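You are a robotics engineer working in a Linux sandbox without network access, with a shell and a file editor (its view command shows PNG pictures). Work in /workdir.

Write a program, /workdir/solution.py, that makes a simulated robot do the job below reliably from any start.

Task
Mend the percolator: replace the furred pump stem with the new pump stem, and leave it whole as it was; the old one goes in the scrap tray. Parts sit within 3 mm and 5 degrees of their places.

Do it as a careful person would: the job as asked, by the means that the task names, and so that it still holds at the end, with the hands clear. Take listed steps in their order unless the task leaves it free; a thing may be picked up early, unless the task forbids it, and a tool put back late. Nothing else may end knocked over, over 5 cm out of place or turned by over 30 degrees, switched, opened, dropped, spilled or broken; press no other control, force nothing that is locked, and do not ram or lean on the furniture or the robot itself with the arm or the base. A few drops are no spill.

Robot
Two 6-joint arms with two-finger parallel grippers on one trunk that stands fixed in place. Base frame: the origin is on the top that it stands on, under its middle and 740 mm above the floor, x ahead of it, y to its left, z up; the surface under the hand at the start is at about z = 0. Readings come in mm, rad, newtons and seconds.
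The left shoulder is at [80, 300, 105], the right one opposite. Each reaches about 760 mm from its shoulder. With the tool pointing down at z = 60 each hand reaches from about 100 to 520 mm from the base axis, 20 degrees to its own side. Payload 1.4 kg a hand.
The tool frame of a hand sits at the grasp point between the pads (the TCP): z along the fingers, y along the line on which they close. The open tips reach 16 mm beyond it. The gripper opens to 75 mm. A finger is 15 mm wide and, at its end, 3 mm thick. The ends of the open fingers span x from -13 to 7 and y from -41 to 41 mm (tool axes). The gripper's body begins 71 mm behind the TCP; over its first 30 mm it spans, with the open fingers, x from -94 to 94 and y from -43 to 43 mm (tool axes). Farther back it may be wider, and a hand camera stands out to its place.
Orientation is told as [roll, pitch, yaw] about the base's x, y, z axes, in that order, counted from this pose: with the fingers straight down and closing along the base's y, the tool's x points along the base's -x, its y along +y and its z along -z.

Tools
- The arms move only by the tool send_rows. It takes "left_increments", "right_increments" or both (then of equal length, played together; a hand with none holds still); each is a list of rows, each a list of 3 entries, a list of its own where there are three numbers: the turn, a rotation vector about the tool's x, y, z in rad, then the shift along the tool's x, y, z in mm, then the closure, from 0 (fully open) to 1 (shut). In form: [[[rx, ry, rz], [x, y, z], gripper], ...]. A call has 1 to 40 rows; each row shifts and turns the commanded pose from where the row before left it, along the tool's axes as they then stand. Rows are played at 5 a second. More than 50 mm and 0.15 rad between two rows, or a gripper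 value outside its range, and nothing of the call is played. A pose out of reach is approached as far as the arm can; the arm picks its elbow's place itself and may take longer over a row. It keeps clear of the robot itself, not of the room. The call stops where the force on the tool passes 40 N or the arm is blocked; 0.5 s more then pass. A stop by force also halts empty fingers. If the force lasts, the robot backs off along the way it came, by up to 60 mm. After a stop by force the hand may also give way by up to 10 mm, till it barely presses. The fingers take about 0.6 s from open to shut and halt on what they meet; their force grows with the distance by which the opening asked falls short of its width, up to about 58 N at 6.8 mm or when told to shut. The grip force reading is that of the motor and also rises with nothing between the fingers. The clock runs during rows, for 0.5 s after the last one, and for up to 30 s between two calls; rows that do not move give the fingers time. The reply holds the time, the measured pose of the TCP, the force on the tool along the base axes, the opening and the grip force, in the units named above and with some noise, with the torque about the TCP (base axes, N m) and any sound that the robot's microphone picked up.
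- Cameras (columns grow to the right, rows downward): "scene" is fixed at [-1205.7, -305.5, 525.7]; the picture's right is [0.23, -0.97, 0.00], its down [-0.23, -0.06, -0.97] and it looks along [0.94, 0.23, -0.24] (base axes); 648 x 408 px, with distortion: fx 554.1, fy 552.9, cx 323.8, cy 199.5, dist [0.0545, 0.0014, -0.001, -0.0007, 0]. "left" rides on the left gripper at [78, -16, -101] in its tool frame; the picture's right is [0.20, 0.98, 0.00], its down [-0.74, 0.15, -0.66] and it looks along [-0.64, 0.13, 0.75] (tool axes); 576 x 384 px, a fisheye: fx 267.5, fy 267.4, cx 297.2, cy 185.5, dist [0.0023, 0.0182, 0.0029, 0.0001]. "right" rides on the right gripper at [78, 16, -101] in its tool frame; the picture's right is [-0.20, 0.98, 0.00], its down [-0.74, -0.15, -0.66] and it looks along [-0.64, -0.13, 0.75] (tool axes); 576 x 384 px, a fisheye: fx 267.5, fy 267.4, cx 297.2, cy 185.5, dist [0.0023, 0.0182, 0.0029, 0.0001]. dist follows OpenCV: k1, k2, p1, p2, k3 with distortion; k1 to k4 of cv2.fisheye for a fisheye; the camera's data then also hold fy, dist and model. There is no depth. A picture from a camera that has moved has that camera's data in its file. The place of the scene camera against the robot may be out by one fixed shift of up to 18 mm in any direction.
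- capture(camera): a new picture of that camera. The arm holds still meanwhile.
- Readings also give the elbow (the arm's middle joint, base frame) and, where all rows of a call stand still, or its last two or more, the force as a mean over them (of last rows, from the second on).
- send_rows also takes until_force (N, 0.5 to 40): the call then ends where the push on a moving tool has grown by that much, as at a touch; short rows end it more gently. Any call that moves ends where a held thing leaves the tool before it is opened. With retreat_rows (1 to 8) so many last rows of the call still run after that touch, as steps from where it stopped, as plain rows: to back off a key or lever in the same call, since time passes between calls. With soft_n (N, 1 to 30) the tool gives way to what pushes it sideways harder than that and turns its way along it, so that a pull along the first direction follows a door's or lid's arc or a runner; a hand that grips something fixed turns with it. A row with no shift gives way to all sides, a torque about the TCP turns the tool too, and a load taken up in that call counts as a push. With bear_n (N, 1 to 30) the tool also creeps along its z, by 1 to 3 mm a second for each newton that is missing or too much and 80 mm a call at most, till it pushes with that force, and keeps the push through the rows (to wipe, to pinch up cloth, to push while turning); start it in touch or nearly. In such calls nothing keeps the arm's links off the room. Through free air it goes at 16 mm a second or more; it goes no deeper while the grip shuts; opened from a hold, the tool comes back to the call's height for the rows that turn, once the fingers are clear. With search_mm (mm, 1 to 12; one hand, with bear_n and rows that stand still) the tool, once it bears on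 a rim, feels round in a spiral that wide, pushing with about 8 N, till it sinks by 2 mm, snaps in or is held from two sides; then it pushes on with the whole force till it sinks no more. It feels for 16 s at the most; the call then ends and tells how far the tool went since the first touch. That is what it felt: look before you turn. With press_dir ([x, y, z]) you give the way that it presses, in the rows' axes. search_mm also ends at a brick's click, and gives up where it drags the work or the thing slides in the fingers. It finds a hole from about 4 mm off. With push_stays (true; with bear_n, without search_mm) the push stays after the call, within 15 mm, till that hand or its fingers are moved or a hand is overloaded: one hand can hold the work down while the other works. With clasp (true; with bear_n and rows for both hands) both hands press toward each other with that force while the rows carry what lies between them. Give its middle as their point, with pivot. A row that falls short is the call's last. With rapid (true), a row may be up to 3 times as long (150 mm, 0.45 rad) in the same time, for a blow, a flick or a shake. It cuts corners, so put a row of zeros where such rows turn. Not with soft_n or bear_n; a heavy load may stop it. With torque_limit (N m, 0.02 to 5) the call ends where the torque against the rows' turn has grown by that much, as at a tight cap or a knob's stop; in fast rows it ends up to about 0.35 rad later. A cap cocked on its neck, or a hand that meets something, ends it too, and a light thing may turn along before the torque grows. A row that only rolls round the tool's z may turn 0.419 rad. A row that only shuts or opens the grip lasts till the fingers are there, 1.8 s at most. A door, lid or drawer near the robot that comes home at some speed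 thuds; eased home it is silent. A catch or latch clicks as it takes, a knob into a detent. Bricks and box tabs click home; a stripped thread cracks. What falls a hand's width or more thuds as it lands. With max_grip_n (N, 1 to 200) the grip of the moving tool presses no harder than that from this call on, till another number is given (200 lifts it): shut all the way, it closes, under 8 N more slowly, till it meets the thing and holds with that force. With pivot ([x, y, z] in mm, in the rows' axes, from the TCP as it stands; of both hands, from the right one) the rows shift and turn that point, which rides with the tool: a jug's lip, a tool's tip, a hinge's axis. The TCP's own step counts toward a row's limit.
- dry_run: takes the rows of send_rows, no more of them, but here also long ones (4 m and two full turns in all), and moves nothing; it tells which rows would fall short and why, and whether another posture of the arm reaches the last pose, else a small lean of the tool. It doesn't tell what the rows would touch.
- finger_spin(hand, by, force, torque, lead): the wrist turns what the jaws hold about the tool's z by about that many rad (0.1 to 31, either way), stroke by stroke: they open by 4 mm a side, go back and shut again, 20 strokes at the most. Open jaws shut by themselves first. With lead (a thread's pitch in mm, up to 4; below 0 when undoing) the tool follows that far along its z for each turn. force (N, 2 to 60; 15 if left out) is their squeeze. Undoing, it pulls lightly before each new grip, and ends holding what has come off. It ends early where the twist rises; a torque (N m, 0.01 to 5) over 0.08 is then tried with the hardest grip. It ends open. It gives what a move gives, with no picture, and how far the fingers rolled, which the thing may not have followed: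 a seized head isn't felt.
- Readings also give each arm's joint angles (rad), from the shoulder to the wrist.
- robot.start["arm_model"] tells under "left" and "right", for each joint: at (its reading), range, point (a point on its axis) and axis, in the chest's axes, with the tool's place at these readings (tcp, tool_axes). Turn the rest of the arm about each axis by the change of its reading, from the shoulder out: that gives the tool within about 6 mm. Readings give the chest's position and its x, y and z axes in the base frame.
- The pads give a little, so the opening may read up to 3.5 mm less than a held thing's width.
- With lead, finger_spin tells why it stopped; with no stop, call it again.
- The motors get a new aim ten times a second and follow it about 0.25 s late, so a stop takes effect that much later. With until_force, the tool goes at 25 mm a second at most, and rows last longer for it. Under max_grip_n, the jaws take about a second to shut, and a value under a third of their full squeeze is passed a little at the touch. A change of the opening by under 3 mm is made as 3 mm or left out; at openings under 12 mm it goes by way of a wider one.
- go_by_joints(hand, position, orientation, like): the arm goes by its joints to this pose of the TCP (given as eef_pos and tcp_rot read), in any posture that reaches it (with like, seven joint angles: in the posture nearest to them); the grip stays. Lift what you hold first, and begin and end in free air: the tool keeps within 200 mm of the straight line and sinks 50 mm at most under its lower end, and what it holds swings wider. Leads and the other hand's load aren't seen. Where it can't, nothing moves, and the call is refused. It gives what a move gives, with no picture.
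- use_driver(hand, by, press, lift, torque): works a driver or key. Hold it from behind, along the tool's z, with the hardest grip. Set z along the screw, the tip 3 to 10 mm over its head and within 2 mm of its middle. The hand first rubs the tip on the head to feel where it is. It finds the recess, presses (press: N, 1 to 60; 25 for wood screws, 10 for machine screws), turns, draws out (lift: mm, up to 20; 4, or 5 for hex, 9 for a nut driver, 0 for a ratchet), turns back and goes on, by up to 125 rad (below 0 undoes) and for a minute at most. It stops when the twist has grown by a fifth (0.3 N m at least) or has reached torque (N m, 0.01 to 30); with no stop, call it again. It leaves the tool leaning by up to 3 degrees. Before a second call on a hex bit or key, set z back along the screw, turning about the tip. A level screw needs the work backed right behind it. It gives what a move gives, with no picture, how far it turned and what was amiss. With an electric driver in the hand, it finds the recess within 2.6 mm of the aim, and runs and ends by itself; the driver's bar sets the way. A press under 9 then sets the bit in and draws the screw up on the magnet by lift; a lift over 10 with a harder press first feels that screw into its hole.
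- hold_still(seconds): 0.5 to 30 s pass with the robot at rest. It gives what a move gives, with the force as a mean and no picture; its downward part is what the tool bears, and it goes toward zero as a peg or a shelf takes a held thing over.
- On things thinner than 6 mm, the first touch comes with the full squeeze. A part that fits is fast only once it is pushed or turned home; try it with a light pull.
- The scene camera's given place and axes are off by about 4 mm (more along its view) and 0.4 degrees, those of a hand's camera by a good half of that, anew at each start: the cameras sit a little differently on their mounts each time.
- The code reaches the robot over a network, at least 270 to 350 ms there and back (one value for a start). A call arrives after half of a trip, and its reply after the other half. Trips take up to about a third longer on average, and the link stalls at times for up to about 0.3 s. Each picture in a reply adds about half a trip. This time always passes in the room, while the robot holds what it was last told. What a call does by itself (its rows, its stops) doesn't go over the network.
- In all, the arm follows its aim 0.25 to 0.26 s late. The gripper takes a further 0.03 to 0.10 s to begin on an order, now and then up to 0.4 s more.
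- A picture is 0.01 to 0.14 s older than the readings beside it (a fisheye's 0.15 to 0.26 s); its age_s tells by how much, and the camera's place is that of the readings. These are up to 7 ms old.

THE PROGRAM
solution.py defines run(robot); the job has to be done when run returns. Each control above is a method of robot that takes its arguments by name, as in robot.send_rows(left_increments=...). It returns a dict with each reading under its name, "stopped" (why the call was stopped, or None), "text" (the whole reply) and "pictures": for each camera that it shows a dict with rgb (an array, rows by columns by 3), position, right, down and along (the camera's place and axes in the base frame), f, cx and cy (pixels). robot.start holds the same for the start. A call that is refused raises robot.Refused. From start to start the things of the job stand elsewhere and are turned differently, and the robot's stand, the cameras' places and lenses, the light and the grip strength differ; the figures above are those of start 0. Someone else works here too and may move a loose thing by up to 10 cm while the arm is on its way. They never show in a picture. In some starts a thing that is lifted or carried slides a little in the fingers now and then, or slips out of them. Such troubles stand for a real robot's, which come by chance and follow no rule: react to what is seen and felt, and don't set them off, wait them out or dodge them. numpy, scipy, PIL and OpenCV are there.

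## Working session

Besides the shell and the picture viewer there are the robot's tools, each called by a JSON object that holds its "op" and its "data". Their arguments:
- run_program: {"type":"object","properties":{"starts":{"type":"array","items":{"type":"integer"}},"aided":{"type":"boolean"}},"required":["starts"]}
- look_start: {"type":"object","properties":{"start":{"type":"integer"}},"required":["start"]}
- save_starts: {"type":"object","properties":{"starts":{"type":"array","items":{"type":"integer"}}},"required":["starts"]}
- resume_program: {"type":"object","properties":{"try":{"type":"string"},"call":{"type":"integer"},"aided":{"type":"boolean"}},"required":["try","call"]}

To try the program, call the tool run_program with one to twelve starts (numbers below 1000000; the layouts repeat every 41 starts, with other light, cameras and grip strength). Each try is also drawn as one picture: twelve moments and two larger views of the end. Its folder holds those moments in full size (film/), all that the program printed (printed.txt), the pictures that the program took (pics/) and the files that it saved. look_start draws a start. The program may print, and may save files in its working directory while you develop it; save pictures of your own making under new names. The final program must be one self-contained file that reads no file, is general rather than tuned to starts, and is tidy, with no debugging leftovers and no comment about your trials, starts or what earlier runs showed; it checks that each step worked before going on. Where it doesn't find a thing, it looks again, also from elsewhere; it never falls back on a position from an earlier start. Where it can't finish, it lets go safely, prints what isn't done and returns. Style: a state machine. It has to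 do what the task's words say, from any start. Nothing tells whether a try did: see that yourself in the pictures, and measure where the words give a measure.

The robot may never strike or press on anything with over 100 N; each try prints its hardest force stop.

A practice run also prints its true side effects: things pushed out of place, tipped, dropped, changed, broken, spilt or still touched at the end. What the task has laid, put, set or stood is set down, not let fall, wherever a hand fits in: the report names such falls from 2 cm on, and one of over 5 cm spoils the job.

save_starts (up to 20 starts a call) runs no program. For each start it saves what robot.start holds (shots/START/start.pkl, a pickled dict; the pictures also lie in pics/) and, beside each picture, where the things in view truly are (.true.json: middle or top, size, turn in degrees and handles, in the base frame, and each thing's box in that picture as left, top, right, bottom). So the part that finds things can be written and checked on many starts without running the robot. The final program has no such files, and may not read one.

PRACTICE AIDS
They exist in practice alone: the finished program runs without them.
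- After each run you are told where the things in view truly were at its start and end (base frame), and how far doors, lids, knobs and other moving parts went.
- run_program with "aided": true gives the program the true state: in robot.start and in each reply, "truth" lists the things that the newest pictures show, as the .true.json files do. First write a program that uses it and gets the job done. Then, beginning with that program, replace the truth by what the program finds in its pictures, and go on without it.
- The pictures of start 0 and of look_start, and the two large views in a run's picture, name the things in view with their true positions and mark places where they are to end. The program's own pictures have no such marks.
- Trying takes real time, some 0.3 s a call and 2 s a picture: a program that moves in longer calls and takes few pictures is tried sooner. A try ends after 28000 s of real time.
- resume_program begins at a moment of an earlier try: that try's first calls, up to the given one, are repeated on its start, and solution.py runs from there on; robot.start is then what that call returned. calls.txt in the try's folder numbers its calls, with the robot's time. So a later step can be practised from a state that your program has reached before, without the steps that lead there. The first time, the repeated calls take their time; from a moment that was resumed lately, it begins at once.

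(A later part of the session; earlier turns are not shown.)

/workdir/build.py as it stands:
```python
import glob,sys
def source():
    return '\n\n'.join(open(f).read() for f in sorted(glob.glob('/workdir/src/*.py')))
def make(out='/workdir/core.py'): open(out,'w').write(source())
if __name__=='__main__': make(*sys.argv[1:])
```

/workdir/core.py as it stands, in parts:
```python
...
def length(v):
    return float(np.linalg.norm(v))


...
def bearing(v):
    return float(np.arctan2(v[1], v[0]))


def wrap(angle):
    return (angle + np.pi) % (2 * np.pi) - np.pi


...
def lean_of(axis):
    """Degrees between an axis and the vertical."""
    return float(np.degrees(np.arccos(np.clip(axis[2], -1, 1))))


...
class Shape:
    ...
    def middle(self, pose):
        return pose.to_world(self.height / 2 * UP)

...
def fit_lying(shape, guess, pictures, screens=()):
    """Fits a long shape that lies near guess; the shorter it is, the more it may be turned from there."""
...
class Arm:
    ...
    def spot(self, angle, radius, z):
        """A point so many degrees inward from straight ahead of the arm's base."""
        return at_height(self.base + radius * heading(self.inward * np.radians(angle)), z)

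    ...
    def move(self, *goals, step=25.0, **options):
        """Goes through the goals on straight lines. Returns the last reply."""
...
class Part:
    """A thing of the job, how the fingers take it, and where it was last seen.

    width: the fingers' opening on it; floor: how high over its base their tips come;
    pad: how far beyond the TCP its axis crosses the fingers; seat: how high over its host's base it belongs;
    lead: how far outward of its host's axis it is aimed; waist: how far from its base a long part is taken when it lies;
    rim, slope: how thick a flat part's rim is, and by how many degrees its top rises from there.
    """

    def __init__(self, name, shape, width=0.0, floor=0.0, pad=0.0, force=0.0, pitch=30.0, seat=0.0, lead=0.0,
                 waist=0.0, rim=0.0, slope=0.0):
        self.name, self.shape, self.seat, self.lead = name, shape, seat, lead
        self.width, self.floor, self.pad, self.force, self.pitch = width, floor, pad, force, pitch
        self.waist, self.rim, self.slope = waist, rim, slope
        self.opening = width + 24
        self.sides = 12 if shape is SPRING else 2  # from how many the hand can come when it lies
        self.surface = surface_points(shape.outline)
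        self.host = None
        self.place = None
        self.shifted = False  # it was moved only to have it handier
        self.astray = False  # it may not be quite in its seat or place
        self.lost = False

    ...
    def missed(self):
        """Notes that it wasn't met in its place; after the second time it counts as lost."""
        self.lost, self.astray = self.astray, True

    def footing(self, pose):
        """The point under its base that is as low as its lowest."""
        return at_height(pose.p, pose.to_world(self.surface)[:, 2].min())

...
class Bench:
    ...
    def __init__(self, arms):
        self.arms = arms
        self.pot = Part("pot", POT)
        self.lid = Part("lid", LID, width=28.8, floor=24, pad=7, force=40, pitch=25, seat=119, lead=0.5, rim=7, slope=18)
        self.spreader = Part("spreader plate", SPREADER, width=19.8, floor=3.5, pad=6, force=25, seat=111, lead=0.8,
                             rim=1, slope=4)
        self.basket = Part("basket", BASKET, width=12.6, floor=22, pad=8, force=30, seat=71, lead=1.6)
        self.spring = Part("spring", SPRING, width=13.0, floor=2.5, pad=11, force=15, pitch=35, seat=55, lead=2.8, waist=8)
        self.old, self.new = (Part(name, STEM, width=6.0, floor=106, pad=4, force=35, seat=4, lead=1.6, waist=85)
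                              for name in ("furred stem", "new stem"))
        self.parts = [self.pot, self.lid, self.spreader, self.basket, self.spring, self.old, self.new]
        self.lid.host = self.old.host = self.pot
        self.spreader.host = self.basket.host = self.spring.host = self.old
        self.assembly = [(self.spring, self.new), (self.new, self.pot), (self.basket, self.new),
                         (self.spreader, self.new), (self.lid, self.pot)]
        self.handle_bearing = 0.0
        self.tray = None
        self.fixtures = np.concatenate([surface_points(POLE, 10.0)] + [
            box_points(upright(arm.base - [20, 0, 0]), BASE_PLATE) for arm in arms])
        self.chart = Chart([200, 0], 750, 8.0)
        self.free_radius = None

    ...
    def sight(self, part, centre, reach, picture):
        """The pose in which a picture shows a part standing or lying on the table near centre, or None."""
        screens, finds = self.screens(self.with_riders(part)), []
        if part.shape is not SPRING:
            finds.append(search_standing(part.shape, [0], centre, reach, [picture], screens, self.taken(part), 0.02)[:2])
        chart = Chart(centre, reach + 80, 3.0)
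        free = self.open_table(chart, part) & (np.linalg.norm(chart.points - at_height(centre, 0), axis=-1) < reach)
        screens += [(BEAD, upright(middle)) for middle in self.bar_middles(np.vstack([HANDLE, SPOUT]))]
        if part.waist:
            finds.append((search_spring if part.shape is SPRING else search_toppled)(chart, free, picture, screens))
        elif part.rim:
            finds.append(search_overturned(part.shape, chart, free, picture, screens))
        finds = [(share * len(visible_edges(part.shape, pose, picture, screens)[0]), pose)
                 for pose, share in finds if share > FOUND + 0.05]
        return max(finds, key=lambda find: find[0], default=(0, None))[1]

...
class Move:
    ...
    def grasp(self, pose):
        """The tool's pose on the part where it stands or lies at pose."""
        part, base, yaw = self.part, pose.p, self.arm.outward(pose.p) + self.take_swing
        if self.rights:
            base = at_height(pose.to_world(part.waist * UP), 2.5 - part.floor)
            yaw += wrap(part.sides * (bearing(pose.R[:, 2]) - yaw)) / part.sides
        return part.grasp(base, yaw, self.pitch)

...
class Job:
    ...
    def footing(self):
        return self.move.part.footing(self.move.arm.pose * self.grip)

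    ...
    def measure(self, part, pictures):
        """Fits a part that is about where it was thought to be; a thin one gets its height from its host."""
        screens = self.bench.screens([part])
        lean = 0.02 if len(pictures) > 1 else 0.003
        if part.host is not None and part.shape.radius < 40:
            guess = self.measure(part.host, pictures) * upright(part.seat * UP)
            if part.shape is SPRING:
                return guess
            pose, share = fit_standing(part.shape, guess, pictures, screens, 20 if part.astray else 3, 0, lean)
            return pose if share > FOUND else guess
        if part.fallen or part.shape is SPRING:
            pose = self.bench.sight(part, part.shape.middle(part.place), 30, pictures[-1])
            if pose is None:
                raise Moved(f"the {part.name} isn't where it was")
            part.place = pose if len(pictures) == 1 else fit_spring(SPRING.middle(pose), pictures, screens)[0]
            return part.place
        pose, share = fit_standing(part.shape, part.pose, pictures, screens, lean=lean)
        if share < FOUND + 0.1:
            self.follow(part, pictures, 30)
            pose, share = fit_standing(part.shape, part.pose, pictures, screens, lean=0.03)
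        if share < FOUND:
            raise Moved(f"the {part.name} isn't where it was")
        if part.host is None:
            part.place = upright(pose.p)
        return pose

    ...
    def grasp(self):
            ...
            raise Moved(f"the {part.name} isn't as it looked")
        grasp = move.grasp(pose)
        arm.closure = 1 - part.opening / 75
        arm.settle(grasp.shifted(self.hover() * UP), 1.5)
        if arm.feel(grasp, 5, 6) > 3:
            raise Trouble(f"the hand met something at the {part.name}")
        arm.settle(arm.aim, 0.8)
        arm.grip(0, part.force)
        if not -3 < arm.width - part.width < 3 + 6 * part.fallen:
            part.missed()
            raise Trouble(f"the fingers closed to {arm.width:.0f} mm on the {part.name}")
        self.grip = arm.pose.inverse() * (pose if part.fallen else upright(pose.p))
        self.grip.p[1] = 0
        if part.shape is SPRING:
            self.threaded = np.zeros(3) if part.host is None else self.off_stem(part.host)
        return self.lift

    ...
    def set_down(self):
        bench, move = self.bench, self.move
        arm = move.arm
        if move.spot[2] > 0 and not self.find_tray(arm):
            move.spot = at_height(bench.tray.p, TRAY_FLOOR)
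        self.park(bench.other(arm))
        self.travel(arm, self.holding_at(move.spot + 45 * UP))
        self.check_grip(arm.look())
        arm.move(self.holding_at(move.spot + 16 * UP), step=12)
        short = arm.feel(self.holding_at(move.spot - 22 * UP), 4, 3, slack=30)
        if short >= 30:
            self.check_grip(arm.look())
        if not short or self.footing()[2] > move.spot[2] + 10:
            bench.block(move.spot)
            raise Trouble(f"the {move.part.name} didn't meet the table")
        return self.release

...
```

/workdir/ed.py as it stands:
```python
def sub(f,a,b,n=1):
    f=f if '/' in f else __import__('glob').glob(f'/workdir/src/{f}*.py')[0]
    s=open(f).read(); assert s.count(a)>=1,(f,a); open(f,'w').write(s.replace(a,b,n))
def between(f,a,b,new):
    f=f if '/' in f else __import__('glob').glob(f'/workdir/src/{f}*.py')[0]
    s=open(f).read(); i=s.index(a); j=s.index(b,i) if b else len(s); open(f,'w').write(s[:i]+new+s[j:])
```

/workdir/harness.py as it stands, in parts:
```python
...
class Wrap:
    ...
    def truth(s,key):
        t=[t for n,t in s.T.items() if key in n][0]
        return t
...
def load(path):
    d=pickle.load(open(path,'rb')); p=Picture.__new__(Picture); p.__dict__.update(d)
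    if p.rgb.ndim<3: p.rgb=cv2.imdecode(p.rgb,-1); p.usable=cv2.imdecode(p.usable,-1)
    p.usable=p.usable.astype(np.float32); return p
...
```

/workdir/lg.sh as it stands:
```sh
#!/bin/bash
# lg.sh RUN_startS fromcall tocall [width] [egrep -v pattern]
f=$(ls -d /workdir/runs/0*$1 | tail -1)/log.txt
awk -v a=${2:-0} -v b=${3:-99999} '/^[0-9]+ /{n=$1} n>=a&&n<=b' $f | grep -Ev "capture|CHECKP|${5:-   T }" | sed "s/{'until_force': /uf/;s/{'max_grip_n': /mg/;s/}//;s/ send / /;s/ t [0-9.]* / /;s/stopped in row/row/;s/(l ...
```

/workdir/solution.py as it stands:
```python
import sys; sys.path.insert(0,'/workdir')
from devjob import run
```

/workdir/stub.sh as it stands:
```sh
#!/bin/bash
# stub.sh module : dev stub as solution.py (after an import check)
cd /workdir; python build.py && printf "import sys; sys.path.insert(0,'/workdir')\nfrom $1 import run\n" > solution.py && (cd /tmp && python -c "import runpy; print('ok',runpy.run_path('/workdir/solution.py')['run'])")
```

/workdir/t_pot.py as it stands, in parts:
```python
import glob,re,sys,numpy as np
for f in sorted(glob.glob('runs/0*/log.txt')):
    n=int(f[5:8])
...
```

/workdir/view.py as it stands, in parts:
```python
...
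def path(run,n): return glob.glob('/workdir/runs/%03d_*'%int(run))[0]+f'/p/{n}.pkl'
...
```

View /workdir/v/m.png

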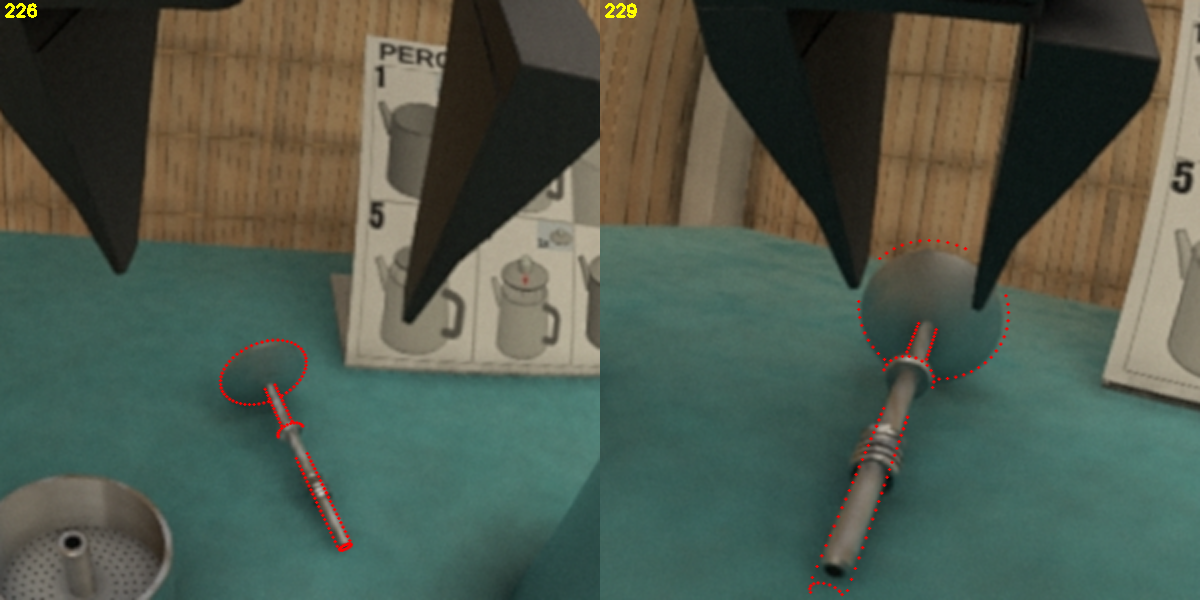

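```bash
cd /workdir && cat > e_tmp.py <<'E'
from ed import *
sub('60','''        if part.fallen or part.shape is SPRING:
            pose = self.bench.sight(part, part.shape.middle(part.place), 30, pictures[-1])
''','''        if part.fallen and part.shape is STEM:
            pose, share = fit_lying(STEM, part.place, pictures, screens)
            return pose if share > FOUND else part.place
        if part.fallen or part.shape is SPRING:
            pose = self.bench.sight(part, part.shape.middle(part.place), 30, pictures[-1])
''')
E
python e_tmp.py && echo '{"ck":"runs/054_start84/ck_224.pkl","stop":5}' > conf.json && ./stub.sh devjob
```

```text
ok <function run at 0x7f524f2440e0>
```

{"op": "resume_program", "data": {"try": "054_start84", "call": 224, "aided": true}}

```text
start 84: the program ran to its end; ended at 718 s after 94 calls; force stops 0; side effects: none; picture: runs/055_start84/film.png
truly, at the start (base frame, mm): percolator pot middle [288.0, 59.0, 63.0], turned -61.0 degrees; new pump stem middle [74.0, -111.0, 69.0], turned 42.0 degrees; percolator lid middle [285.0, 65.0, 143.0], turned -61.0 degrees; perc scrap top [367.0, -269.0, 4.0], turned 36.0 degrees; scrap tray middle [367.0, -269.0, 14.0], turned 36.0 degrees; percolator leaflet middle [620.0, -65.0, 133.0], turned -97.0 degrees; coffee can middle [720.0, -500.0, 70.0], turned -100.0 degrees
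truly, at the end (base frame, mm): percolator pot middle [285.0, 61.0, 63.0], turned -61.0 degrees; new pump stem middle [349.0, 197.0, 69.0], turned 56.0 degrees; basket spring middle [343.0, 110.0, 7.0], turned -109.0 degrees; grounds basket middle [335.0, 320.0, 20.0], turned -16.0 degrees; spreader plate middle [398.0, 483.0, 8.0], turned 8.0 degrees; percolator lid middle [256.0, 494.0, 24.0], turned 28.0 degrees; furred pump stem middle [149.0, -69.0, 69.0], turned -91.0 degrees; perc scrap top [367.0, -269.0, 4.0], turned 36.0 degrees; scrap tray middle [367.0, -269.0, 14.0], turned 36.0 degrees; percolator leaflet middle [620.0, -65.0, 133.0], turned -97.0 degrees
set_down: the new stem didn't meet the table
set_down: the new stem didn't meet the table
set_down: the new stem didn't meet the table
set_down: the new stem didn't meet the table
set_down: the new stem didn't meet the table
set_down: the new stem didn't meet the table
set_down: the new stem didn't meet the table
set_down: the new stem didn't meet the table
set_down: the new stem didn't meet the table
set_down: the new stem didn't meet the table
set_down: the new stem didn't meet the table
set_down: the new stem didn't meet the table
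set_down: the new stem didn't meet the table
set_down: the new stem didn't meet the table
set_down: the new stem didn't meet the table
set_down: the new stem didn't meet the table
Not done: the spring isn't seated on the new stem; the new stem isn't seated on the pot; the basket isn't seated on the new stem; the spreader plate isn't seated on the new stem; the lid isn't seated on the pot; the furred stem isn't in the scrap tray
```

```bash
cd /workdir && ./lg.sh 55_start84 224 262 200 "zzzz" | head -70
```

```text
225 l 17  [313.9,252.0,195.7] F [0.6,-0.4,0.2] w 75.0 0.0
   sight new stem reach 130 [425.2 208.3  14.6] yaw -165 lean 99 | true ([431.0,209.0,16.0],101)
== grasp call 226
227 l 2  [313.9,251.8,195.8] F [-0.4,-0.2,0.0] w 30.0 0.1
228 l 16  [407.8,195.3,73.7] F [-0.5,0.8,-1.0] w 30.0 0.1
   fit_lyin STEM [484.5 221.   25.9] lean [-54.1 -14.5] q 0.46 err [53.5 12.  56.9] tilt 101
230 l 1  [407.7,195.2,73.7] F [-0.6,0.9,0.5] w 30.0 0.0
231 l 8 uf5 [407.5,196.3,31.9] F [0.2,-0.3,0.8] w 30.0 0.0
232 l 1  [408.5,196.5,30.0] F [0.0,-1.0,0.5] w 30.0 0.1
233 l 1  [407.6,196.0,30.0] F [0.3,-0.4,-0.5] w 30.0 0.1
234 l 4 mg35 [407.5,196.2,30.0] F [0.2,-0.3,-0.4] w 12.6 33.8
== lift call 234
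235 l 6 uf8 [407.8,195.9,64.0] F [-0.2,-0.1,-0.9] w 12.6 33.7
   fit_held STEM [501.4 225.4  44.8] lean [-55.1 -15.2] q 0.51 err [68.4 17.4 38.8] tilt 94
== set_down call 236
237 l 29  [343.8,185.2,148.7] F [0.4,-1.2,0.4] w 12.6 33.6
   fit_held STEM [350.6 201.7  26.3] lean [ -3.3 -13.7] q 0.49 err [-10.4 -28.3  28.3] tilt 25
239 l 3  [344.1,183.6,122.9] F [0.2,-0.3,-0.1] w 12.6 34.3
240 l 13 uf4 [344.3,183.9,85.5] F [0.7,-0.1,0.2] w 12.6 34.0
!!  set_down Trouble("the new stem didn't meet the table")
   T percopot [285.0,61.0] [0.0,125.0] t0 | newstem [349.0,197.0] [0.0,137.0] t0 | percolid [256.0,494.0] [0.0,47.0] t0 | scraptray [367.0,-269.0] [0.0,28.0] t0 | spreaplat [398.0,483.0] [0.0,15.0] t0
== recover call 240
241 l 10 uf10 [344.2,183.7,174.3] F [-0.2,0.2,-0.5] w 12.6 33.9 left hand out of reach,approached as far as the arm can: row 10 (row 10: joint 4 at its end (1 is at the shoulder); short by 4.0 mm and 
   feel short 3.7
== set_down call 241
242 l 2  [341.9,185.5,149.7] F [0.8,0.2,0.9] w 12.6 33.6
   fit_held STEM [346.6 183.6  27.6] lean [-3.6 -2.4] q 0.33 err [ -2.4 -13.4  27.6] tilt 0
244 l 3  [344.4,184.9,122.1] F [1.1,0.5,0.6] w 12.6 33.3
245 l 13 uf4 [344.3,184.9,84.9] F [1.3,0.9,0.0] w 12.6 33.4
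!!  set_down Trouble("the new stem didn't meet the table")
   T percopot [285.0,61.0] [0.0,125.0] t0 | newstem [349.0,197.0] [0.0,137.0] t0 | percolid [256.0,494.0] [0.0,47.0] t0 | scraptray [367.0,-269.0] [0.0,28.0] t0 | spreaplat [398.0,483.0] [0.0,15.0] t0
== recover call 245
246 l 10 uf10 [342.3,184.1,176.3] F [-0.4,0.5,-0.4] w 12.6 33.4
== set_down call 246
247 l 2  [342.8,185.3,151.6] F [1.1,0.1,0.9] w 12.6 33.3
   fit_held STEM [344.1 186.3  33. ] lean [ 0.3 -4.4] q 0.28 err [ -4.9 -10.7  33. ] tilt 0
249 l 3  [343.5,185.0,122.1] F [-0.2,-0.1,0.8] w 12.6 33.5
250 l 13 uf4 [344.1,185.0,85.2] F [-0.9,0.3,0.0] w 12.6 33.8
!!  set_down Trouble("the new stem didn't meet the table")
   T percopot [285.0,61.0] [0.0,125.0] t0 | newstem [349.0,197.0] [0.0,137.0] t0 | percolid [256.0,494.0] [0.0,47.0] t0 | scraptray [367.0,-269.0] [0.0,28.0] t0 | spreaplat [398.0,483.0] [0.0,15.0] t0
== recover call 250
251 l 10 uf10 [342.3,184.3,177.0] F [-0.5,-0.3,-1.2] w 12.6 34.0
== set_down call 251
252 l 2  [343.0,184.6,152.6] F [0.1,-0.8,1.0] w 12.6 33.5
   fit_held STEM [345.3 184.7  35.1] lean [-3.1 -3.8] q 0.36 err [ -3.7 -12.3  35.1] tilt 0
254 l 3  [344.7,185.0,121.7] F [-0.3,-0.6,-0.2] w 12.6 34.4
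255 l 13 uf4 [344.1,185.3,84.2] F [0.2,-0.1,0.4] w 12.6 33.7
!!  set_down Trouble("the new stem didn't meet the table")
   T percopot [285.0,61.0] [0.0,125.0] t0 | newstem [349.0,197.0] [0.0,137.0] t0 | percolid [256.0,494.0] [0.0,47.0] t0 | scraptray [367.0,-269.0] [0.0,28.0] t0 | spreaplat [398.0,483.0] [0.0,15.0] t0
== recover call 255
256 l 10 uf10 [343.1,184.4,176.6] F [-0.3,0.1,-0.5] w 12.6 33.4
== set_down call 256
257 l 2  [343.0,184.8,152.0] F [0.2,1.2,-0.1] w 12.6 33.9
   fit_held STEM [345.1 185.4  35.3] lean [-3.  -4.1] q 0.35 err [ -3.9 -11.6  35.3] tilt 0
259 l 3  [344.5,184.9,122.4] F [0.2,-0.1,0.7] w 12.6 33.7
260 l 13 uf4 [344.5,185.5,84.2] F [-0.1,0.0,-0.5] w 12.6 33.9
!!  set_down Trouble("the new stem didn't meet the table")
   T percopot [285.0,61.0] [0.0,125.0] t0 | newstem [349.0,197.0] [0.0,137.0] t0 | percolid [256.0,494.0] [0.0,47.0] t0 | scraptray [367.0,-269.0] [0.0,28.0] t0 | spreaplat [398.0,483.0] [0.0,15.0] t0
== recover call 260
261 l 10 uf10 [342.9,184.2,176.1] F [0.1,-0.4,0.2] w 12.6 33.9
== set_down call 261
262 l 2  [343.5,185.1,151.4] F [1.5,0.6,0.3] w 12.6 34.0
```

View /workdir/runs/055_start84/film.png

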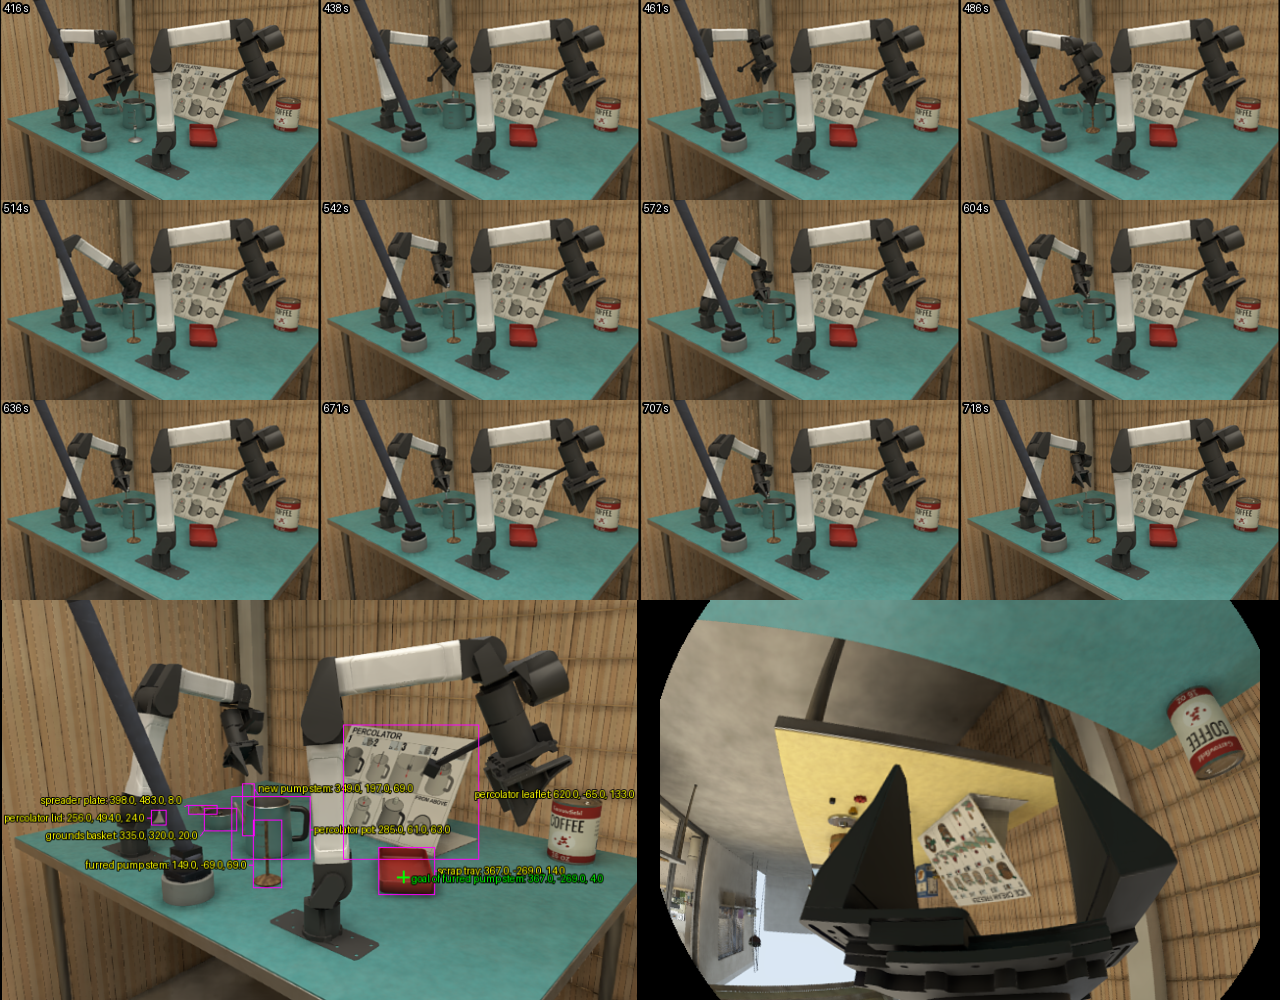

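```bash
cd /workdir && cat > e_tmp.py <<'E'
from ed import *
sub('50','''    lead: how far outward of its host's axis it is aimed; waist: how far from its base a long part is taken when it lies;
''','''    lead: how far outward of its host's axis it is aimed; waists: how far from its base it may be taken when it lies;
''')
sub('50','waist=0.0, rim=0.0','waists=(), rim=0.0')
sub('50','self.waist, self.rim, self.slope = waist, rim, slope','self.waists, self.rim, self.slope = waists, rim, slope')
sub('50','''        self.lost, self.astray = self.astray, True
''','''        self.lost, self.astray, self.waists = self.astray, True, self.waists[::-1]
''')
sub('50','lead=2.8, waist=8)','lead=2.8, waists=(8,))')
sub('50','lead=1.6, waist=85)','lead=1.6, waists=(66, 104))')
sub('50','if part.waist:','if part.waists:')
sub('55','part.waist * UP','part.waists[0] * UP')
sub('60','''        if not -3 < arm.width - part.width < 3 + 6 * part.fallen:
''','''        if not -3 < arm.width - part.width < (9 if part.fallen and part.shape is SPRING else 3):
''')
sub('60','''        if not short or self.footing()[2] > move.spot[2] + 10:
''','''        if not move.rights and (not short or self.footing()[2] > move.spot[2] + 10):
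''')
E
python e_tmp.py && echo '{"ck":"runs/054_start84/ck_224.pkl","stop":6}' > conf.json && ./stub.sh devjob
```

```text
ok <function run at 0x7f323550c0e0>
```

{"op": "resume_program", "data": {"try": "054_start84", "call": 224, "aided": true}}

```text
start 84: the program ran to its end; ended at 802 s after 150 calls; force stops 0; side effects: none; picture: runs/056_start84/film.png
truly, at the start (base frame, mm): percolator pot middle [288.0, 59.0, 63.0], turned -61.0 degrees; new pump stem middle [74.0, -111.0, 69.0], turned 42.0 degrees; percolator lid middle [285.0, 65.0, 143.0], turned -61.0 degrees; perc scrap top [367.0, -269.0, 4.0], turned 36.0 degrees; scrap tray middle [367.0, -269.0, 14.0], turned 36.0 degrees; percolator leaflet middle [620.0, -65.0, 133.0], turned -97.0 degrees; coffee can middle [720.0, -500.0, 70.0], turned -100.0 degrees
truly, at the end (base frame, mm): percolator pot middle [285.0, 61.0, 63.0], turned -62.0 degrees; new pump stem middle [282.0, 67.0, 73.0], turned 31.0 degrees; spreader plate middle [282.0, 67.0, 122.0], turned -67.0 degrees; percolator lid middle [282.0, 66.0, 143.0], turned -62.0 degrees; furred pump stem middle [149.0, -69.0, 69.0], turned -91.0 degrees; perc scrap top [367.0, -269.0, 4.0], turned 36.0 degrees; scrap tray middle [367.0, -269.0, 14.0], turned 36.0 degrees; percolator leaflet middle [620.0, -65.0, 133.0], turned -97.0 degrees
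Not done: the furred stem isn't in the scrap tray
```

```bash
cd /workdir && ./lg.sh 56_start84 224 275 170 "zzzz" | grep -v '^   T' | head -90
```

```text
225 l 17  [314.0,251.4,196.0] F [0.1,0.8,0.0] w 75.0 0.1
   sight new stem reach 130 [421.4 207.5  15.9] yaw -164 lean 100 | true ([431.0,209.0,16.0],101)
== grasp call 226
227 l 2  [314.4,251.8,196.5] F [0.8,0.7,-0.6] w 30.0 0.0
228 l 11  [426.2,202.6,74.1] F [-0.7,0.5,-0.2] w 30.0 0.1
   fit_lyin STEM [491.2 225.   24.3] lean [-54.3 -15.5] q 0.53 err [60.2 16.  55.3] tilt 101
230 l 1  [426.0,202.6,73.9] F [0.2,0.7,0.4] w 30.0 0.1
231 l 8 uf5 [426.6,202.8,31.0] F [-0.1,0.0,1.2] w 30.0 0.0
232 l 1  [425.3,202.1,30.2] F [0.0,0.2,-0.3] w 30.0 0.0
233 l 1  [425.8,203.1,30.2] F [0.6,0.2,0.1] w 30.0 0.0
234 l 4 mg35 [426.2,202.7,30.3] F [-0.3,-0.4,0.2] w 5.7 32.9
== lift call 234
235 l 6 uf8 [425.1,203.2,65.1] F [-0.1,0.3,-0.5] w 5.7 32.0
   fit_held STEM [495.4 226.4  56.5] lean [-54.5 -15.2] q 0.72 err [65.4 18.4 52.5] tilt 101
== set_down call 236
237 l 27  [389.4,207.9,128.9] F [0.0,-0.3,0.7] w 5.7 32.6
   fit_held STEM [399.5 230.3  53.8] lean [ -5.5 -23.9] q 0.75 err [ 8.5 28.3  8.8] tilt 26
239 l 3  [389.8,207.7,103.6] F [0.6,0.3,-0.9] w 5.7 32.3
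240 l 13 uf4 [389.9,207.0,81.2] F [-0.7,-0.6,-1.1] w 5.7 32.3 row 11 TOUCH
   feel short 15.8
== release call 240
241 l 2  [389.3,206.9,80.3] F [0.2,-0.8,-0.7] w 29.7 0.1
242 l 9  [389.0,205.6,160.9] F [0.5,-0.1,-0.5] w 29.7 0.0
== check call 242
243 l 22  [313.1,263.1,192.5] F [-0.5,-0.2,-1.0] w 75.0 0.1
   search_s STEM [397.5 232.3  -4. ] lean [0. 0.] q 0.76 err [-2.5 -2.7 -4. ] tilt 0
== choose call 244
== approach call 244 left spring -> new stem pitch 35  swings [0. 0.]
245 l 1  [313.2,265.7,192.6] F [0.2,-0.3,-0.4] w 75.0 0.2
   search_s STEM [396.7 234.3  -4. ] lean [0. 0.] q 0.73 err [-3.3 -0.7 -4. ] tilt 0
== grasp call 246
247 l 4  [363.0,292.9,183.0] F [-0.1,0.4,0.1] w 75.0 0.1
249 l 5  [343.9,190.9,182.1] F [-1.6,1.0,-1.0] w 75.0 0.0
   fit_stan STEM [398.6 234.7  -5.9] lean [-0.9  0.2] q 0.69 err [-1.4 -0.3 -5.9] tilt 0
251 l 3  [388.5,236.8,171.4] F [-0.4,-0.5,0.1] w 39.0 0.0
252 l 1  [390.1,234.8,170.6] F [-0.8,0.7,-0.9] w 36.0 0.1
253 l 16 uf5 [390.7,233.4,81.5] F [0.1,0.0,0.6] w 36.0 0.1
254 l 1  [391.8,235.3,79.6] F [-0.9,0.0,-0.2] w 36.0 0.0
255 l 1  [391.3,235.4,79.2] F [0.1,-0.7,-0.3] w 36.0 0.2
256 l 1  [391.4,234.7,79.3] F [-0.9,0.3,-0.4] w 36.0 0.1
257 l 1  [391.6,235.2,80.1] F [1.1,0.0,-0.1] w 36.0 0.0
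258 l 4 mg15 [391.4,235.2,80.4] F [0.6,0.3,0.0] w 12.9 14.2
   fit_stan STEM [400.4 234.9  -6.3] lean [ 0.5 -0.1] q 0.82 err [ 0.4 -0.1 -6.3] tilt 0
   OFF new stem [-3.1 -0.4  0. ]
== lift call 259
260 l 16 uf8 [389.5,235.8,174.1] F [-0.1,1.5,-0.3] w 12.9 13.0
== align call 261
262 l 5  [366.6,293.7,188.9] F [0.6,-0.2,0.9] w 12.9 14.3
264 l 5  [344.7,191.5,190.0] F [-0.1,0.8,-0.5] w 12.9 13.8
   fit_stan STEM [399.7 234.2  -6.8] lean [-0.2  0.1] q 0.84 err [-0.3 -0.8 -6.8] tilt 0
== seat call 265
   REL spring out -0.1 side 1.6 pitch 35 nudge 0
266 l 7  [393.8,235.8,174.6] F [-1.0,-0.2,-0.6] w 12.9 14.1
267 l 3 uf5 [394.0,235.8,166.3] F [0.8,-0.7,0.4] w 12.9 13.5
268 l 40 uf3 [395.5,236.0,86.3] F [-0.9,0.5,0.9] w 12.9 13.4
269 l 8 uf3 [397.1,236.6,80.6] F [0.1,0.1,1.0] w 12.9 13.6 row 6 TOUCH
   feel short 9.2
   fit_stan STEM [406.6 235.3  -6.5] lean [0.4 0. ] q 0.89 err [ 0.6 -0.7 -6.5] tilt 0
   OFF new stem [-3.5  0.1  0. ]
== release call 270
271 l 2  [396.6,236.4,80.6] F [-0.6,0.7,0.1] w 36.9 0.1
272 l 4 mg15 [396.1,237.1,80.4] F [1.3,-1.0,-0.2] w 12.6 13.2
273 l 2  [396.1,237.1,80.4] F [0.0,0.2,0.2] w 36.6 0.1
274 l 9  [395.8,238.8,169.9] F [-1.2,-0.5,-1.0] w 36.6 0.0
== check call 274
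275 l 6  [313.3,270.3,192.0] F [0.1,0.0,0.5] w 74.7 0.0
```

```bash
cd /workdir; ./lg.sh 45_start86 40 90 190 "zzzz" | head -80; cat src/30_arm.py
```

```text
40 r 9  [75.2,-119.1,206.3] F [-0.2,0.6,0.9] w 74.9 0.1
42 r 9  [289.2,-139.3,226.3] F [-1.0,-0.2,-1.8] w 74.9 0.1
   cal 1349 0.37 [-0.   0.5  0.   1.5 -2.2 -0.3] [ 7.1 -6.3  4.9]
44 r 18  [235.4,-540.7,221.4] F [-0.7,0.2,0.6] w 74.9 0.1
== level call 44
   search_s LID [274.2 109.6 121.1] lean [0. 0.] q 0.87 err [-1.8  0.6  2.1] tilt 0
   search_s LID [270.6 103.9 122.2] lean [0. 0.] q 0.75 err [-5.4 -5.1  3.2] tilt 0
   fit_stan LID [274.1 109.6 121.7] lean [0.2 0.1] q 0.86 err [-1.9  0.6  2.7] tilt 0
   fit_stan LID [273.6 109.2 121.3] lean [ 0.2 -0. ] q 0.91 err [-2.4  0.2  2.3] tilt 0
   fit_stan LID [275.  110.3 121.3] lean [ 0. -0.] q 0.85 err [-1.   1.3  2.3] tilt 0
   fit_stan LID [275.8 109.  120.7] lean [0.3 0. ] q 0.79 err [-0.2  0.   1.7] tilt 0
   fit_stan LID [274.2 108.8 121. ] lean [ 0.3 -0. ] q 0.90 err [-1.8 -0.2  2. ] tilt 0
   fit_stan LID [271.  102.5 123.1] lean [ 0.4 -0.1] q 0.75 err [-5.  -6.5  4.1] tilt 0
   fit_stan LID [270.5 102.2 122.6] lean [ 0.2 -0. ] q 0.73 err [-5.5 -6.8  3.6] tilt 0
   fit_stan LID [267.9 101.7 123.7] lean [ 0.3 -0. ] q 0.75 err [-8.1 -7.3  4.7] tilt 0
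   fit_stan LID [268.3 103.7 123.7] lean [ 0.3 -0.1] q 0.78 err [-7.7 -5.3  4.7] tilt 0
   search_s STEM [240.4 -53.2  -1.8] lean [0. 0.] q 0.86 err [-1.6 -3.2 -1.8] tilt 0
   search_s STEM [237.  -52.4   1. ] lean [0. 0.] q 0.81 err [-5.  -2.4  1. ] tilt 0
   fit_stan STEM [240.5 -55.   -2.1] lean [0.3 0.2] q 0.88 err [-1.5 -5.  -2.1] tilt 0
   fit_stan STEM [238.2 -53.6  -2.1] lean [0.3 0.1] q 0.86 err [-3.8 -3.6 -2.1] tilt 0
   fit_stan STEM [241.  -54.9  -3.6] lean [0.2 0.1] q 0.83 err [-1.  -4.9 -3.6] tilt 0
   fit_stan STEM [241.8 -51.5  -1.4] lean [0.1 0.1] q 0.82 err [-0.2 -1.5 -1.4] tilt 0
   fit_stan STEM [236.3 -51.4   1.1] lean [ 0.5 -0.4] q 0.84 err [-5.7 -1.4  1.1] tilt 0
   fit_stan STEM [237.  -52.4   0. ] lean [ 0.7 -0.1] q 0.78 err [-5.  -2.4  0. ] tilt 0
   fit_stan STEM [237.5 -53.5   1.3] lean [ 0.2 -0.3] q 0.81 err [-4.5 -3.5  1.3] tilt 0
   fit_stan STEM [236.9 -53.2   2.3] lean [ 0.2 -0.3] q 0.81 err [-5.1 -3.2  2.3] tilt 0
   fit_stan STEM [238.1 -51.9  -0.6] lean [ 0.6 -0.1] q 0.76 err [-3.9 -1.9 -0.6] tilt 0
== locate call 44
   search_s LID [272.  108.3 119.4] lean [0. 0.] q 0.88 err [-4.  -0.7  0.4] tilt 0
   handle -32.9 dark 0.68 err -3.9
   search_s STEM [239.1 -52.6  -2.5] lean [0. 0.] q 0.81 err [-2.9 -2.6 -2.5] tilt 0
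   T percopot [281.0,106.0] [0.0,125.0] t0 | newstem [242.0,-50.0] [0.0,137.0] t0 | scraptray [400.0,-200.0] [0.0,28.0] t0 | spreaplat [276.0,109.0] [115.0,130.0] t0 | percolid [276.0,109.0]
== choose call 44
== reach_handle call 44 left lid -> [257.8 490.8   0. ] pitch 25  swings [0. 0.]
45 r 40  [323.5,25.6,224.4] F [0.2,-1.3,-0.2] w 74.9 0.0
46 r 4  [266.9,79.5,226.3] F [-0.8,-1.7,-1.3] w 74.9 0.0
   search_s LID [271.  106.3 118.3] lean [0. 0.] q 0.87 err [-5.  -2.7 -0.7] tilt 0
   handle -27.5 dark 0.66 err 1.5
48 r 19  [373.1,28.2,125.6] F [-1.2,-0.4,-1.2] w 44.2 0.1
   bar shift 1.1 dark 0.67 width 13
50 r 1  [371.4,28.2,125.2] F [1.8,0.7,0.0] w 44.2 0.1
== take_handle call 50
51 l 24  [261.5,149.5,208.5] F [0.1,0.0,0.6] w 74.9 0.1
   search_s LID [271.9 108.6 119.1] lean [0. 0.] q 0.94 err [-4.1 -0.4  0.1] tilt 0
53 r 6 uf6 [358.8,63.9,101.6] F [0.3,0.8,0.1] w 44.2 0.0
54 r 4 mg30 [359.9,63.8,100.3] F [-1.7,-1.6,0.3] w 16.0 27.1
== grasp call 54
55 l 3  [275.5,119.7,190.7] F [-1.1,1.3,-0.8] w 74.9 0.2
   fit_stan LID [278.4 105.9 123.1] lean [ 0.1 -0. ] q 0.14 err [-11.6 -25.1   6.1] tilt 5
   search_s LID [285.  129.5 123.6] lean [0. 0.] q 0.86 err [-5.  -1.5  6.6] tilt 5
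   handle -48.2 dark 0.42 err -8.2
   fit_stan LID [284.9 129.5 123.8] lean [5.  2.3] q 0.78 err [-5.1 -1.5  6.8] tilt 5
57 l 1  [288.9,139.1,195.4] F [-0.4,-0.1,-1.3] w 53.1 0.1
58 l 6 uf5 [290.4,139.1,162.3] F [0.0,-0.1,-0.1] w 53.1 0.1
59 l 1  [288.8,140.0,160.8] F [-0.6,-0.8,2.0] w 53.1 0.0
60 l 4 mg40 [289.0,141.2,160.9] F [-0.5,1.1,-0.5] w 29.4 33.8
== lift call 60
61 l 6 uf25 [288.4,139.4,194.3] F [-0.3,1.1,-1.5] w 28.8 30.5 heard: pop
   fit_held LID [283.2 128.2 156.8] lean [ 4.3 -0.7] q 0.77 err [-4.8 -0.8  4.8] tilt 4
63 r 2  [358.2,64.5,100.4] F [-0.8,-0.5,0.2] w 44.5 0.1
64 r 4  [370.9,28.0,125.2] F [0.8,1.2,0.6] w 44.5 0.0
65 r 40  [280.9,-518.9,217.8] F [0.8,0.6,-0.3] w 44.5 0.1
66 r 4  [234.9,-540.7,226.5] F [-0.1,0.3,-0.5] w 44.5 0.1
== set_down call 66
67 l 27  [257.3,477.6,80.5] F [-0.2,0.4,-1.7] w 28.8 30.6
   fit_held LID [255.9 489.7  42.7] lean [0.6 0.1] q 0.85 err [-4.1 -0.3  0.7] tilt 0
69 l 3  [257.0,479.1,54.1] F [1.0,-0.2,0.0] w 28.8 30.5
70 l 13 uf4 [258.0,479.9,38.3] F [-1.0,-0.5,1.3] w 28.8 30.4 row 7 TOUCH
   feel short 23.0
== release call 70
71 l 2  [258.0,479.8,38.4] F [-0.5,-0.9,-0.2] w 52.8 0.1
72 l 4  [257.9,480.1,73.1] F [-0.5,-0.2,0.1] w 52.8 0.1
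== check call 72
73 l 8  [190.1,434.2,182.0] F [0.3,-0.6,-1.2] w 74.6 0.1
   search_s LID [256.9 491.3   0.7] lean [0. 0.] q 0.91 err [-4.1 -0.7  0.7] tilt 0
   T percopot [286.0,128.0] [0.0,125.0] t0 | newstem [242.0,-50.0] [0.0,137.0] t0 | scraptray [400.0,-200.0] [0.0,28.0] t0 | spreaplat [283.0,134.0] [115.0,130.0] t0 | percolid [261.0,492.0]
== choose call 74
== approach call 74 left spreader plate -> [395.5 478.2   0. ] pitch 30  swings [0. 0.]
75 l 20  [272.7,170.7,212.1] F [-0.3,0.7,-1.5] w 74.6 0.2
   search_s POT [275.4 133.1   1. ] lean [0. 0.] q 0.89 err [-6.1  1.1  1. ] tilt 0
class Trouble(Exception):
    """A step didn't come off."""


class Moved(Trouble):
    """A thing isn't where it was last seen."""


class Hemmed(Trouble):
    """An arm has no clear way."""


class Slipped(Trouble):
    """The held part is gone."""


class Arm:
    """One arm with its camera. Poses are true ones, save those named read."""

    def __init__(self, robot, side):
        self.robot, self.side = robot, side
        start = robot.start
        chest = Pose(start["chest position"], orthonormal(np.transpose(start["chest axes"])))
        self.chain = Chain(start["arm_model"][side], chest)
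        self.base = self.chain.base
        self.inward = -np.sign(self.base[1])
        self.take_readings(start)
        self.read_mount = self.read_pose.inverse() * Picture(start["pictures"][side]).read_pose
        self.mount = self.read_mount
        self.command = self.read_pose
        self.lag = np.zeros(3)
        self.aim = self.pose
        self.closure = 0.0
        self.heard = ""
        self.rest = self.posed(-52, 300, 220, 25)

    def take_readings(self, reply):
        def reading(name):
            return np.array(reply[f"{self.side}_{name}"], float)
        self.read_pose = Pose(reading("eef_pos"),
                              Rotation.from_euler("xyz", reading("tcp_rot")).as_matrix() @ FINGERS_DOWN)
        self.q = reading("joint angles")[Chain.JOINTS]
        self.force = reading("contact_force")
        self.width, self.squeeze = float(reading("width")), float(reading("grip_force"))

    @property
    def pose(self):
        return self.chain.true_pose(self.read_pose, self.q)

    def spot(self, angle, radius, z):
        """A point so many degrees inward from straight ahead of the arm's base."""
        return at_height(self.base + radius * heading(self.inward * np.radians(angle)), z)

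    def posed(self, angle, radius, z, pitch, swing=0, roll=0):
        """The pose at that spot; swing and roll are degrees inward."""
        point = self.spot(angle, radius, z)
        return Pose(point, pointing(self.outward(point) + self.inward * np.radians(swing), pitch, self.inward * roll))

    def outward(self, point):
        return bearing(point - self.base)

    def look(self):
        picture = Picture(self.robot.capture(camera=self.side)["pictures"][self.side])
        picture.q, picture.arm = self.q, self
        self.locate(picture)
        picture.mask_own_hand(self.width)
        return picture

    def locate(self, picture):
        picture.tool = self.chain.true_pose(picture.read_pose * self.read_mount.inverse(), picture.q)
        picture.camera = picture.tool * self.mount

    def commands_for(self, poses):
        p, R, _, _ = self.chain.frames(self.chain.solve(poses)[0])
        return [Pose(place + self.lag, axes) for place, axes in zip(p, R)]

    def rows_for(self, commands):
        steps = [a.inverse() * b for a, b in zip([self.command] + commands, commands)]
        return [[turn_of(step.R).tolist(), step.p.tolist(), self.closure] for step in steps]

    def play(self, commands, **options):
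        """Sends one call of rows and keeps track of the commanded pose."""
        reply = self.robot.send_rows(**{f"{self.side}_increments": self.rows_for(commands)}, **options)
        self.take_readings(reply)
        if "on the row's line" in reply["text"]:
            self.command = nearest_along([self.command] + commands, self.read_pose.p)
        elif reply["stopped"] or "out of reach" in reply["text"] or "now the measured" in reply["text"]:
            self.command, self.lag = self.read_pose, np.zeros(3)
        else:
            self.command = commands[-1]
        self.heard += "".join(line for line in reply["text"].splitlines() if line.startswith("heard"))
        if "left the tool" in reply["text"]:
            self.aim = self.pose
            raise Slipped(f"something slipped from the {self.side} hand")
        return reply

    def move(self, *goals, step=25.0, **options):
        """Goes through the goals on straight lines. Returns the last reply."""
        commands = [self.command]
        for command in self.commands_for(in_steps([self.aim, *goals], step)):
            commands += in_steps([commands[-1], command], 45.0, 0.14)
        for i in range(1, len(commands), 40):
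            reply = self.play(commands[i:i + 40], **options)
            if reply["stopped"] or self.command is not commands[i:i + 40][-1]:
                break
        self.aim = goals[-1] if self.command is commands[-1] else self.pose
        return reply

    def settle(self, goal, tolerance, step=25.0):
        """Goes to the goal and takes out what the soft joints leave of the way; for use in free air."""
        if goal is not self.aim:
            self.move(goal, step=step)
        for share in (0.9, 0.6, 0.6, 0.6):
            miss = goal.p - self.pose.p
            if not tolerance < length(miss) < 12 or goal is not self.aim:
                break
            self.lag = self.lag + share * miss
            self.move(goal)
        if length(goal.p - self.pose.p) > tolerance + 3:
            raise Trouble(f"the {self.side} hand doesn't get to its place")

    def feel(self, goal, force, step, slack=0.0):
        """Goes to the goal until something bears against the hand. Returns how far it stays from there.

        The joints' friction can feel like a touch, so a stop farther off than slack has to come twice.
        """
        short = np.inf
        while self.move(goal, step=step, until_force=force)["stopped"]:
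            self.aim = Pose(self.pose.p, goal.R)
            before, short = short, length(goal.p - self.pose.p)
            if short < slack or before - short < 1.5:
                return short
        return 0.0 if self.aim is goal else length(goal.p - self.pose.p)

    def grip(self, opening, force=None):
        """Opens to so many mm, or with 0 shuts with that force."""
        self.closure = 1 - opening / 75
        options = {} if force is None else {"max_grip_n": force}
        return self.play([self.command] * (2 if force is None else 4), **options)


def in_steps(poses, step, angle=0.1):
    """The poses after the first, with more between them where they lie far apart."""
    result = []
    for a, b in zip(poses, poses[1:]):
        count = int(max(1, np.ceil(length(b.p - a.p) / step), np.ceil(a.angle_to(b) / angle)))
        result += [a.towards(b, i / count) for i in range(1, count)] + [b]
    return result


def nearest_along(poses, point):
    """The pose on the way through the poses that is nearest to the point."""
    shares = [np.dot(point - a.p, b.p - a.p) / max(length(b.p - a.p) ** 2, 1e-9) for a, b in zip(poses, poses[1:])]
    return min((a.towards(b, np.clip(share, 0, 1)) for a, b, share in zip(poses, poses[1:], shares)),
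               key=lambda pose: length(pose.p - point))
```

```bash
cd /workdir && cat t_pot.py; python t_pot.py 45; cat > t_hs.py <<'E'
"""handle grasp: swing, pitch, width, pot change"""
from t_over import *
import re,glob
for d in sorted(glob.glob('runs/04[1-5]_*')+glob.glob('runs/03[4-9]_*')):
    if not os.path.exists(d+'/log.txt'): continue
    L=open(d+'/log.txt').read().split('\n'); cks=sorted(int(f[3:-4]) for f in os.listdir(d) if f.startswith('ck_'))
    i=[k for k,l in enumerate(L) if l.startswith('== take_handle')]
    if not i or len(cks)<2: continue
    n=int(L[i[0]].split()[-1]); later=[c for c in cks if c>n]; before=[c for c in cks if c<=n]
    if not later or not before: continue
    try:
        W0,(J0,_)=pickle.load(open(f'{d}/ck_{before[-1]}.pkl','rb')); W,(J,_)=pickle.load(open(f'{d}/ck_{later[0]}.pkl','rb'))
        t0,t1=W0.truth('percolator pot'),W.truth('percolator pot'); b=J.move.brace
        sw=np.degrees(wrap(bearing(b.R[:,2])-np.pi-np.radians(t0['yaw'])))
        w=[l for l in L[i[0]:i[0]+14] if 'mg30' in l][0].split(' w ')[1].split()[0]
        print(d[5:],'swing %.0f pitch %.0f z %.0f w'%(sw,180-lean_of(b.R[:,2]),b.p[2]),w,'moved %.0f turned %.0f'%(length(np.subtract(t0['centre'],t1['centre'])),t1['yaw']-t0['yaw']))
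    except Exception as e: pass
E
python t_hs.py | sort -k3 -n
```

```text
import glob,re,sys,numpy as np
for f in sorted(glob.glob('runs/0*/log.txt')):
    n=int(f[5:8])
    if n<int(sys.argv[1]): continue
    L=open(f).read().split('\n')
    if not L[0].startswith('== survey'): continue
    last=None;what='';out=[];rel='';press=[];inp=False;pre=''
    for i,l in enumerate(L):
        if l.startswith(('== approach','== reach_handle')): what=' '.join(l.split()[5:6])+('+' if '-> pot' in l else ''); 
        m=re.search(r'percopot \[([-\d.]+), ([-\d.]+)\]',l)
        if m:
            p=np.array([float(m[1]),float(m[2])])
            if last is not None and np.hypot(*(p-last))>3.5: out.append(f'{what}:{np.hypot(*(p-last)):.0f}')
            last=p
        if 'REL lid' in l: rel=' '.join(l.split()[3:8:2])
        if l.startswith('== press_lid'):
            s=''
            for k in L[i+1:i+12]:
                if k.startswith('== '): break
                m=re.search(r"force': (\d+).* F \[(.*?)\]",k)
                if m: s+=f" uf{m[1]} F[{m[2]}]"+(' SNAP' if 'snap' in k else '')
            press.append(f'({rel}){s or " presnap"}')
    print(f[5:-8],' '.join(out),'|',' ; '.join(press))
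045_start103 lid:4 | (-0.8 -1.0 25) uf22 F[-2.4, 3.8, 9.4] SNAP
045_start104 lid:4 | (2.0 3.7 25) uf22 F[-0.4, 4.6, 8.9] SNAP
045_start107  | (1.6 -0.0 25) uf22 F[-3.0, 0.7, 12.2] SNAP
045_start109  | 
045_start111  | (0.2 2.7 25) uf22 F[0.6, 4.4, 9.8] SNAP
045_start113  | (1.0 -0.2 25) uf22 F[-2.6, 0.3, 1.7] SNAP
045_start115  | (1.4 2.4 25) uf22 F[-2.5, 2.6, 8.2] SNAP
045_start117  | (-0.7 1.2 25) uf22 F[-3.1, 3.1, 9.1] SNAP
045_start84 lid:4 | (2.2 3.5 25) uf22 F[-2.8, 2.4, 7.9] SNAP
045_start85  | (1.3 0.2 25) uf22 F[-3.3, 3.3, 8.9] SNAP
045_start86 lid:23 | (0.1 2.5 25) uf22 F[-3.1, 2.0, 9.0] SNAP
045_start93  | 
```

```bash
cd /workdir && sed -i 's/except Exception as e: pass/except Exception as e: print(d,repr(e)[:80])/' t_hs.py && python t_hs.py | sort -k3 -n | head -60
```

```text
runs/041_start44 IndexError('list index out of range')
runs/041_start66 IndexError('list index out of range')
runs/041_start68 IndexError('list index out of range')
runs/041_start74 IndexError('list index out of range')
runs/045_start103 IndexError('list index out of range')
runs/045_start104 IndexError('list index out of range')
runs/045_start107 IndexError('list index out of range')
runs/045_start109 IndexError('list index out of range')
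runs/045_start111 IndexError('list index out of range')
runs/045_start113 IndexError('list index out of range')
runs/045_start115 IndexError('list index out of range')
runs/045_start117 IndexError('list index out of range')
runs/045_start84 IndexError('list index out of range')
runs/045_start85 IndexError('list index out of range')
runs/045_start86 IndexError('list index out of range')
runs/045_start93 IndexError('list index out of range')
```

```bash
cd /workdir && grep -n "take_handle" -A8 runs/045_start86/log.txt | cut -c1-200 | head -12; ls runs | wc -l; ls runs/03[4-9]*/log.txt | wc -l
```

```text
89:== take_handle call 50
90-51 send l 24  t 130.4 [261.5, 149.5, 208.5] F [0.1, 0.0, 0.6] w 74.9 0.1
91-52 capture left
92-   search_s LID [271.9 108.6 119.1] lean [0. 0.] q 0.94 err [-4.1 -0.4  0.1] tilt 0
93-53 send r 6 {'until_force': 6} t 133.9 [358.8, 63.9, 101.6] F [0.3, 0.8, 0.1] w 44.2 0.0
94-54 send r 4 {'max_grip_n': 30} t 137.0 [359.9, 63.8, 100.3] F [-1.7, -1.6, 0.3] w 16.0 27.1
95-== grasp call 54
96-55 send l 3  t 138.4 [275.5, 119.7, 190.7] F [-1.1, 1.3, -0.8] w 74.9 0.2
97-56 capture left
133
6
```

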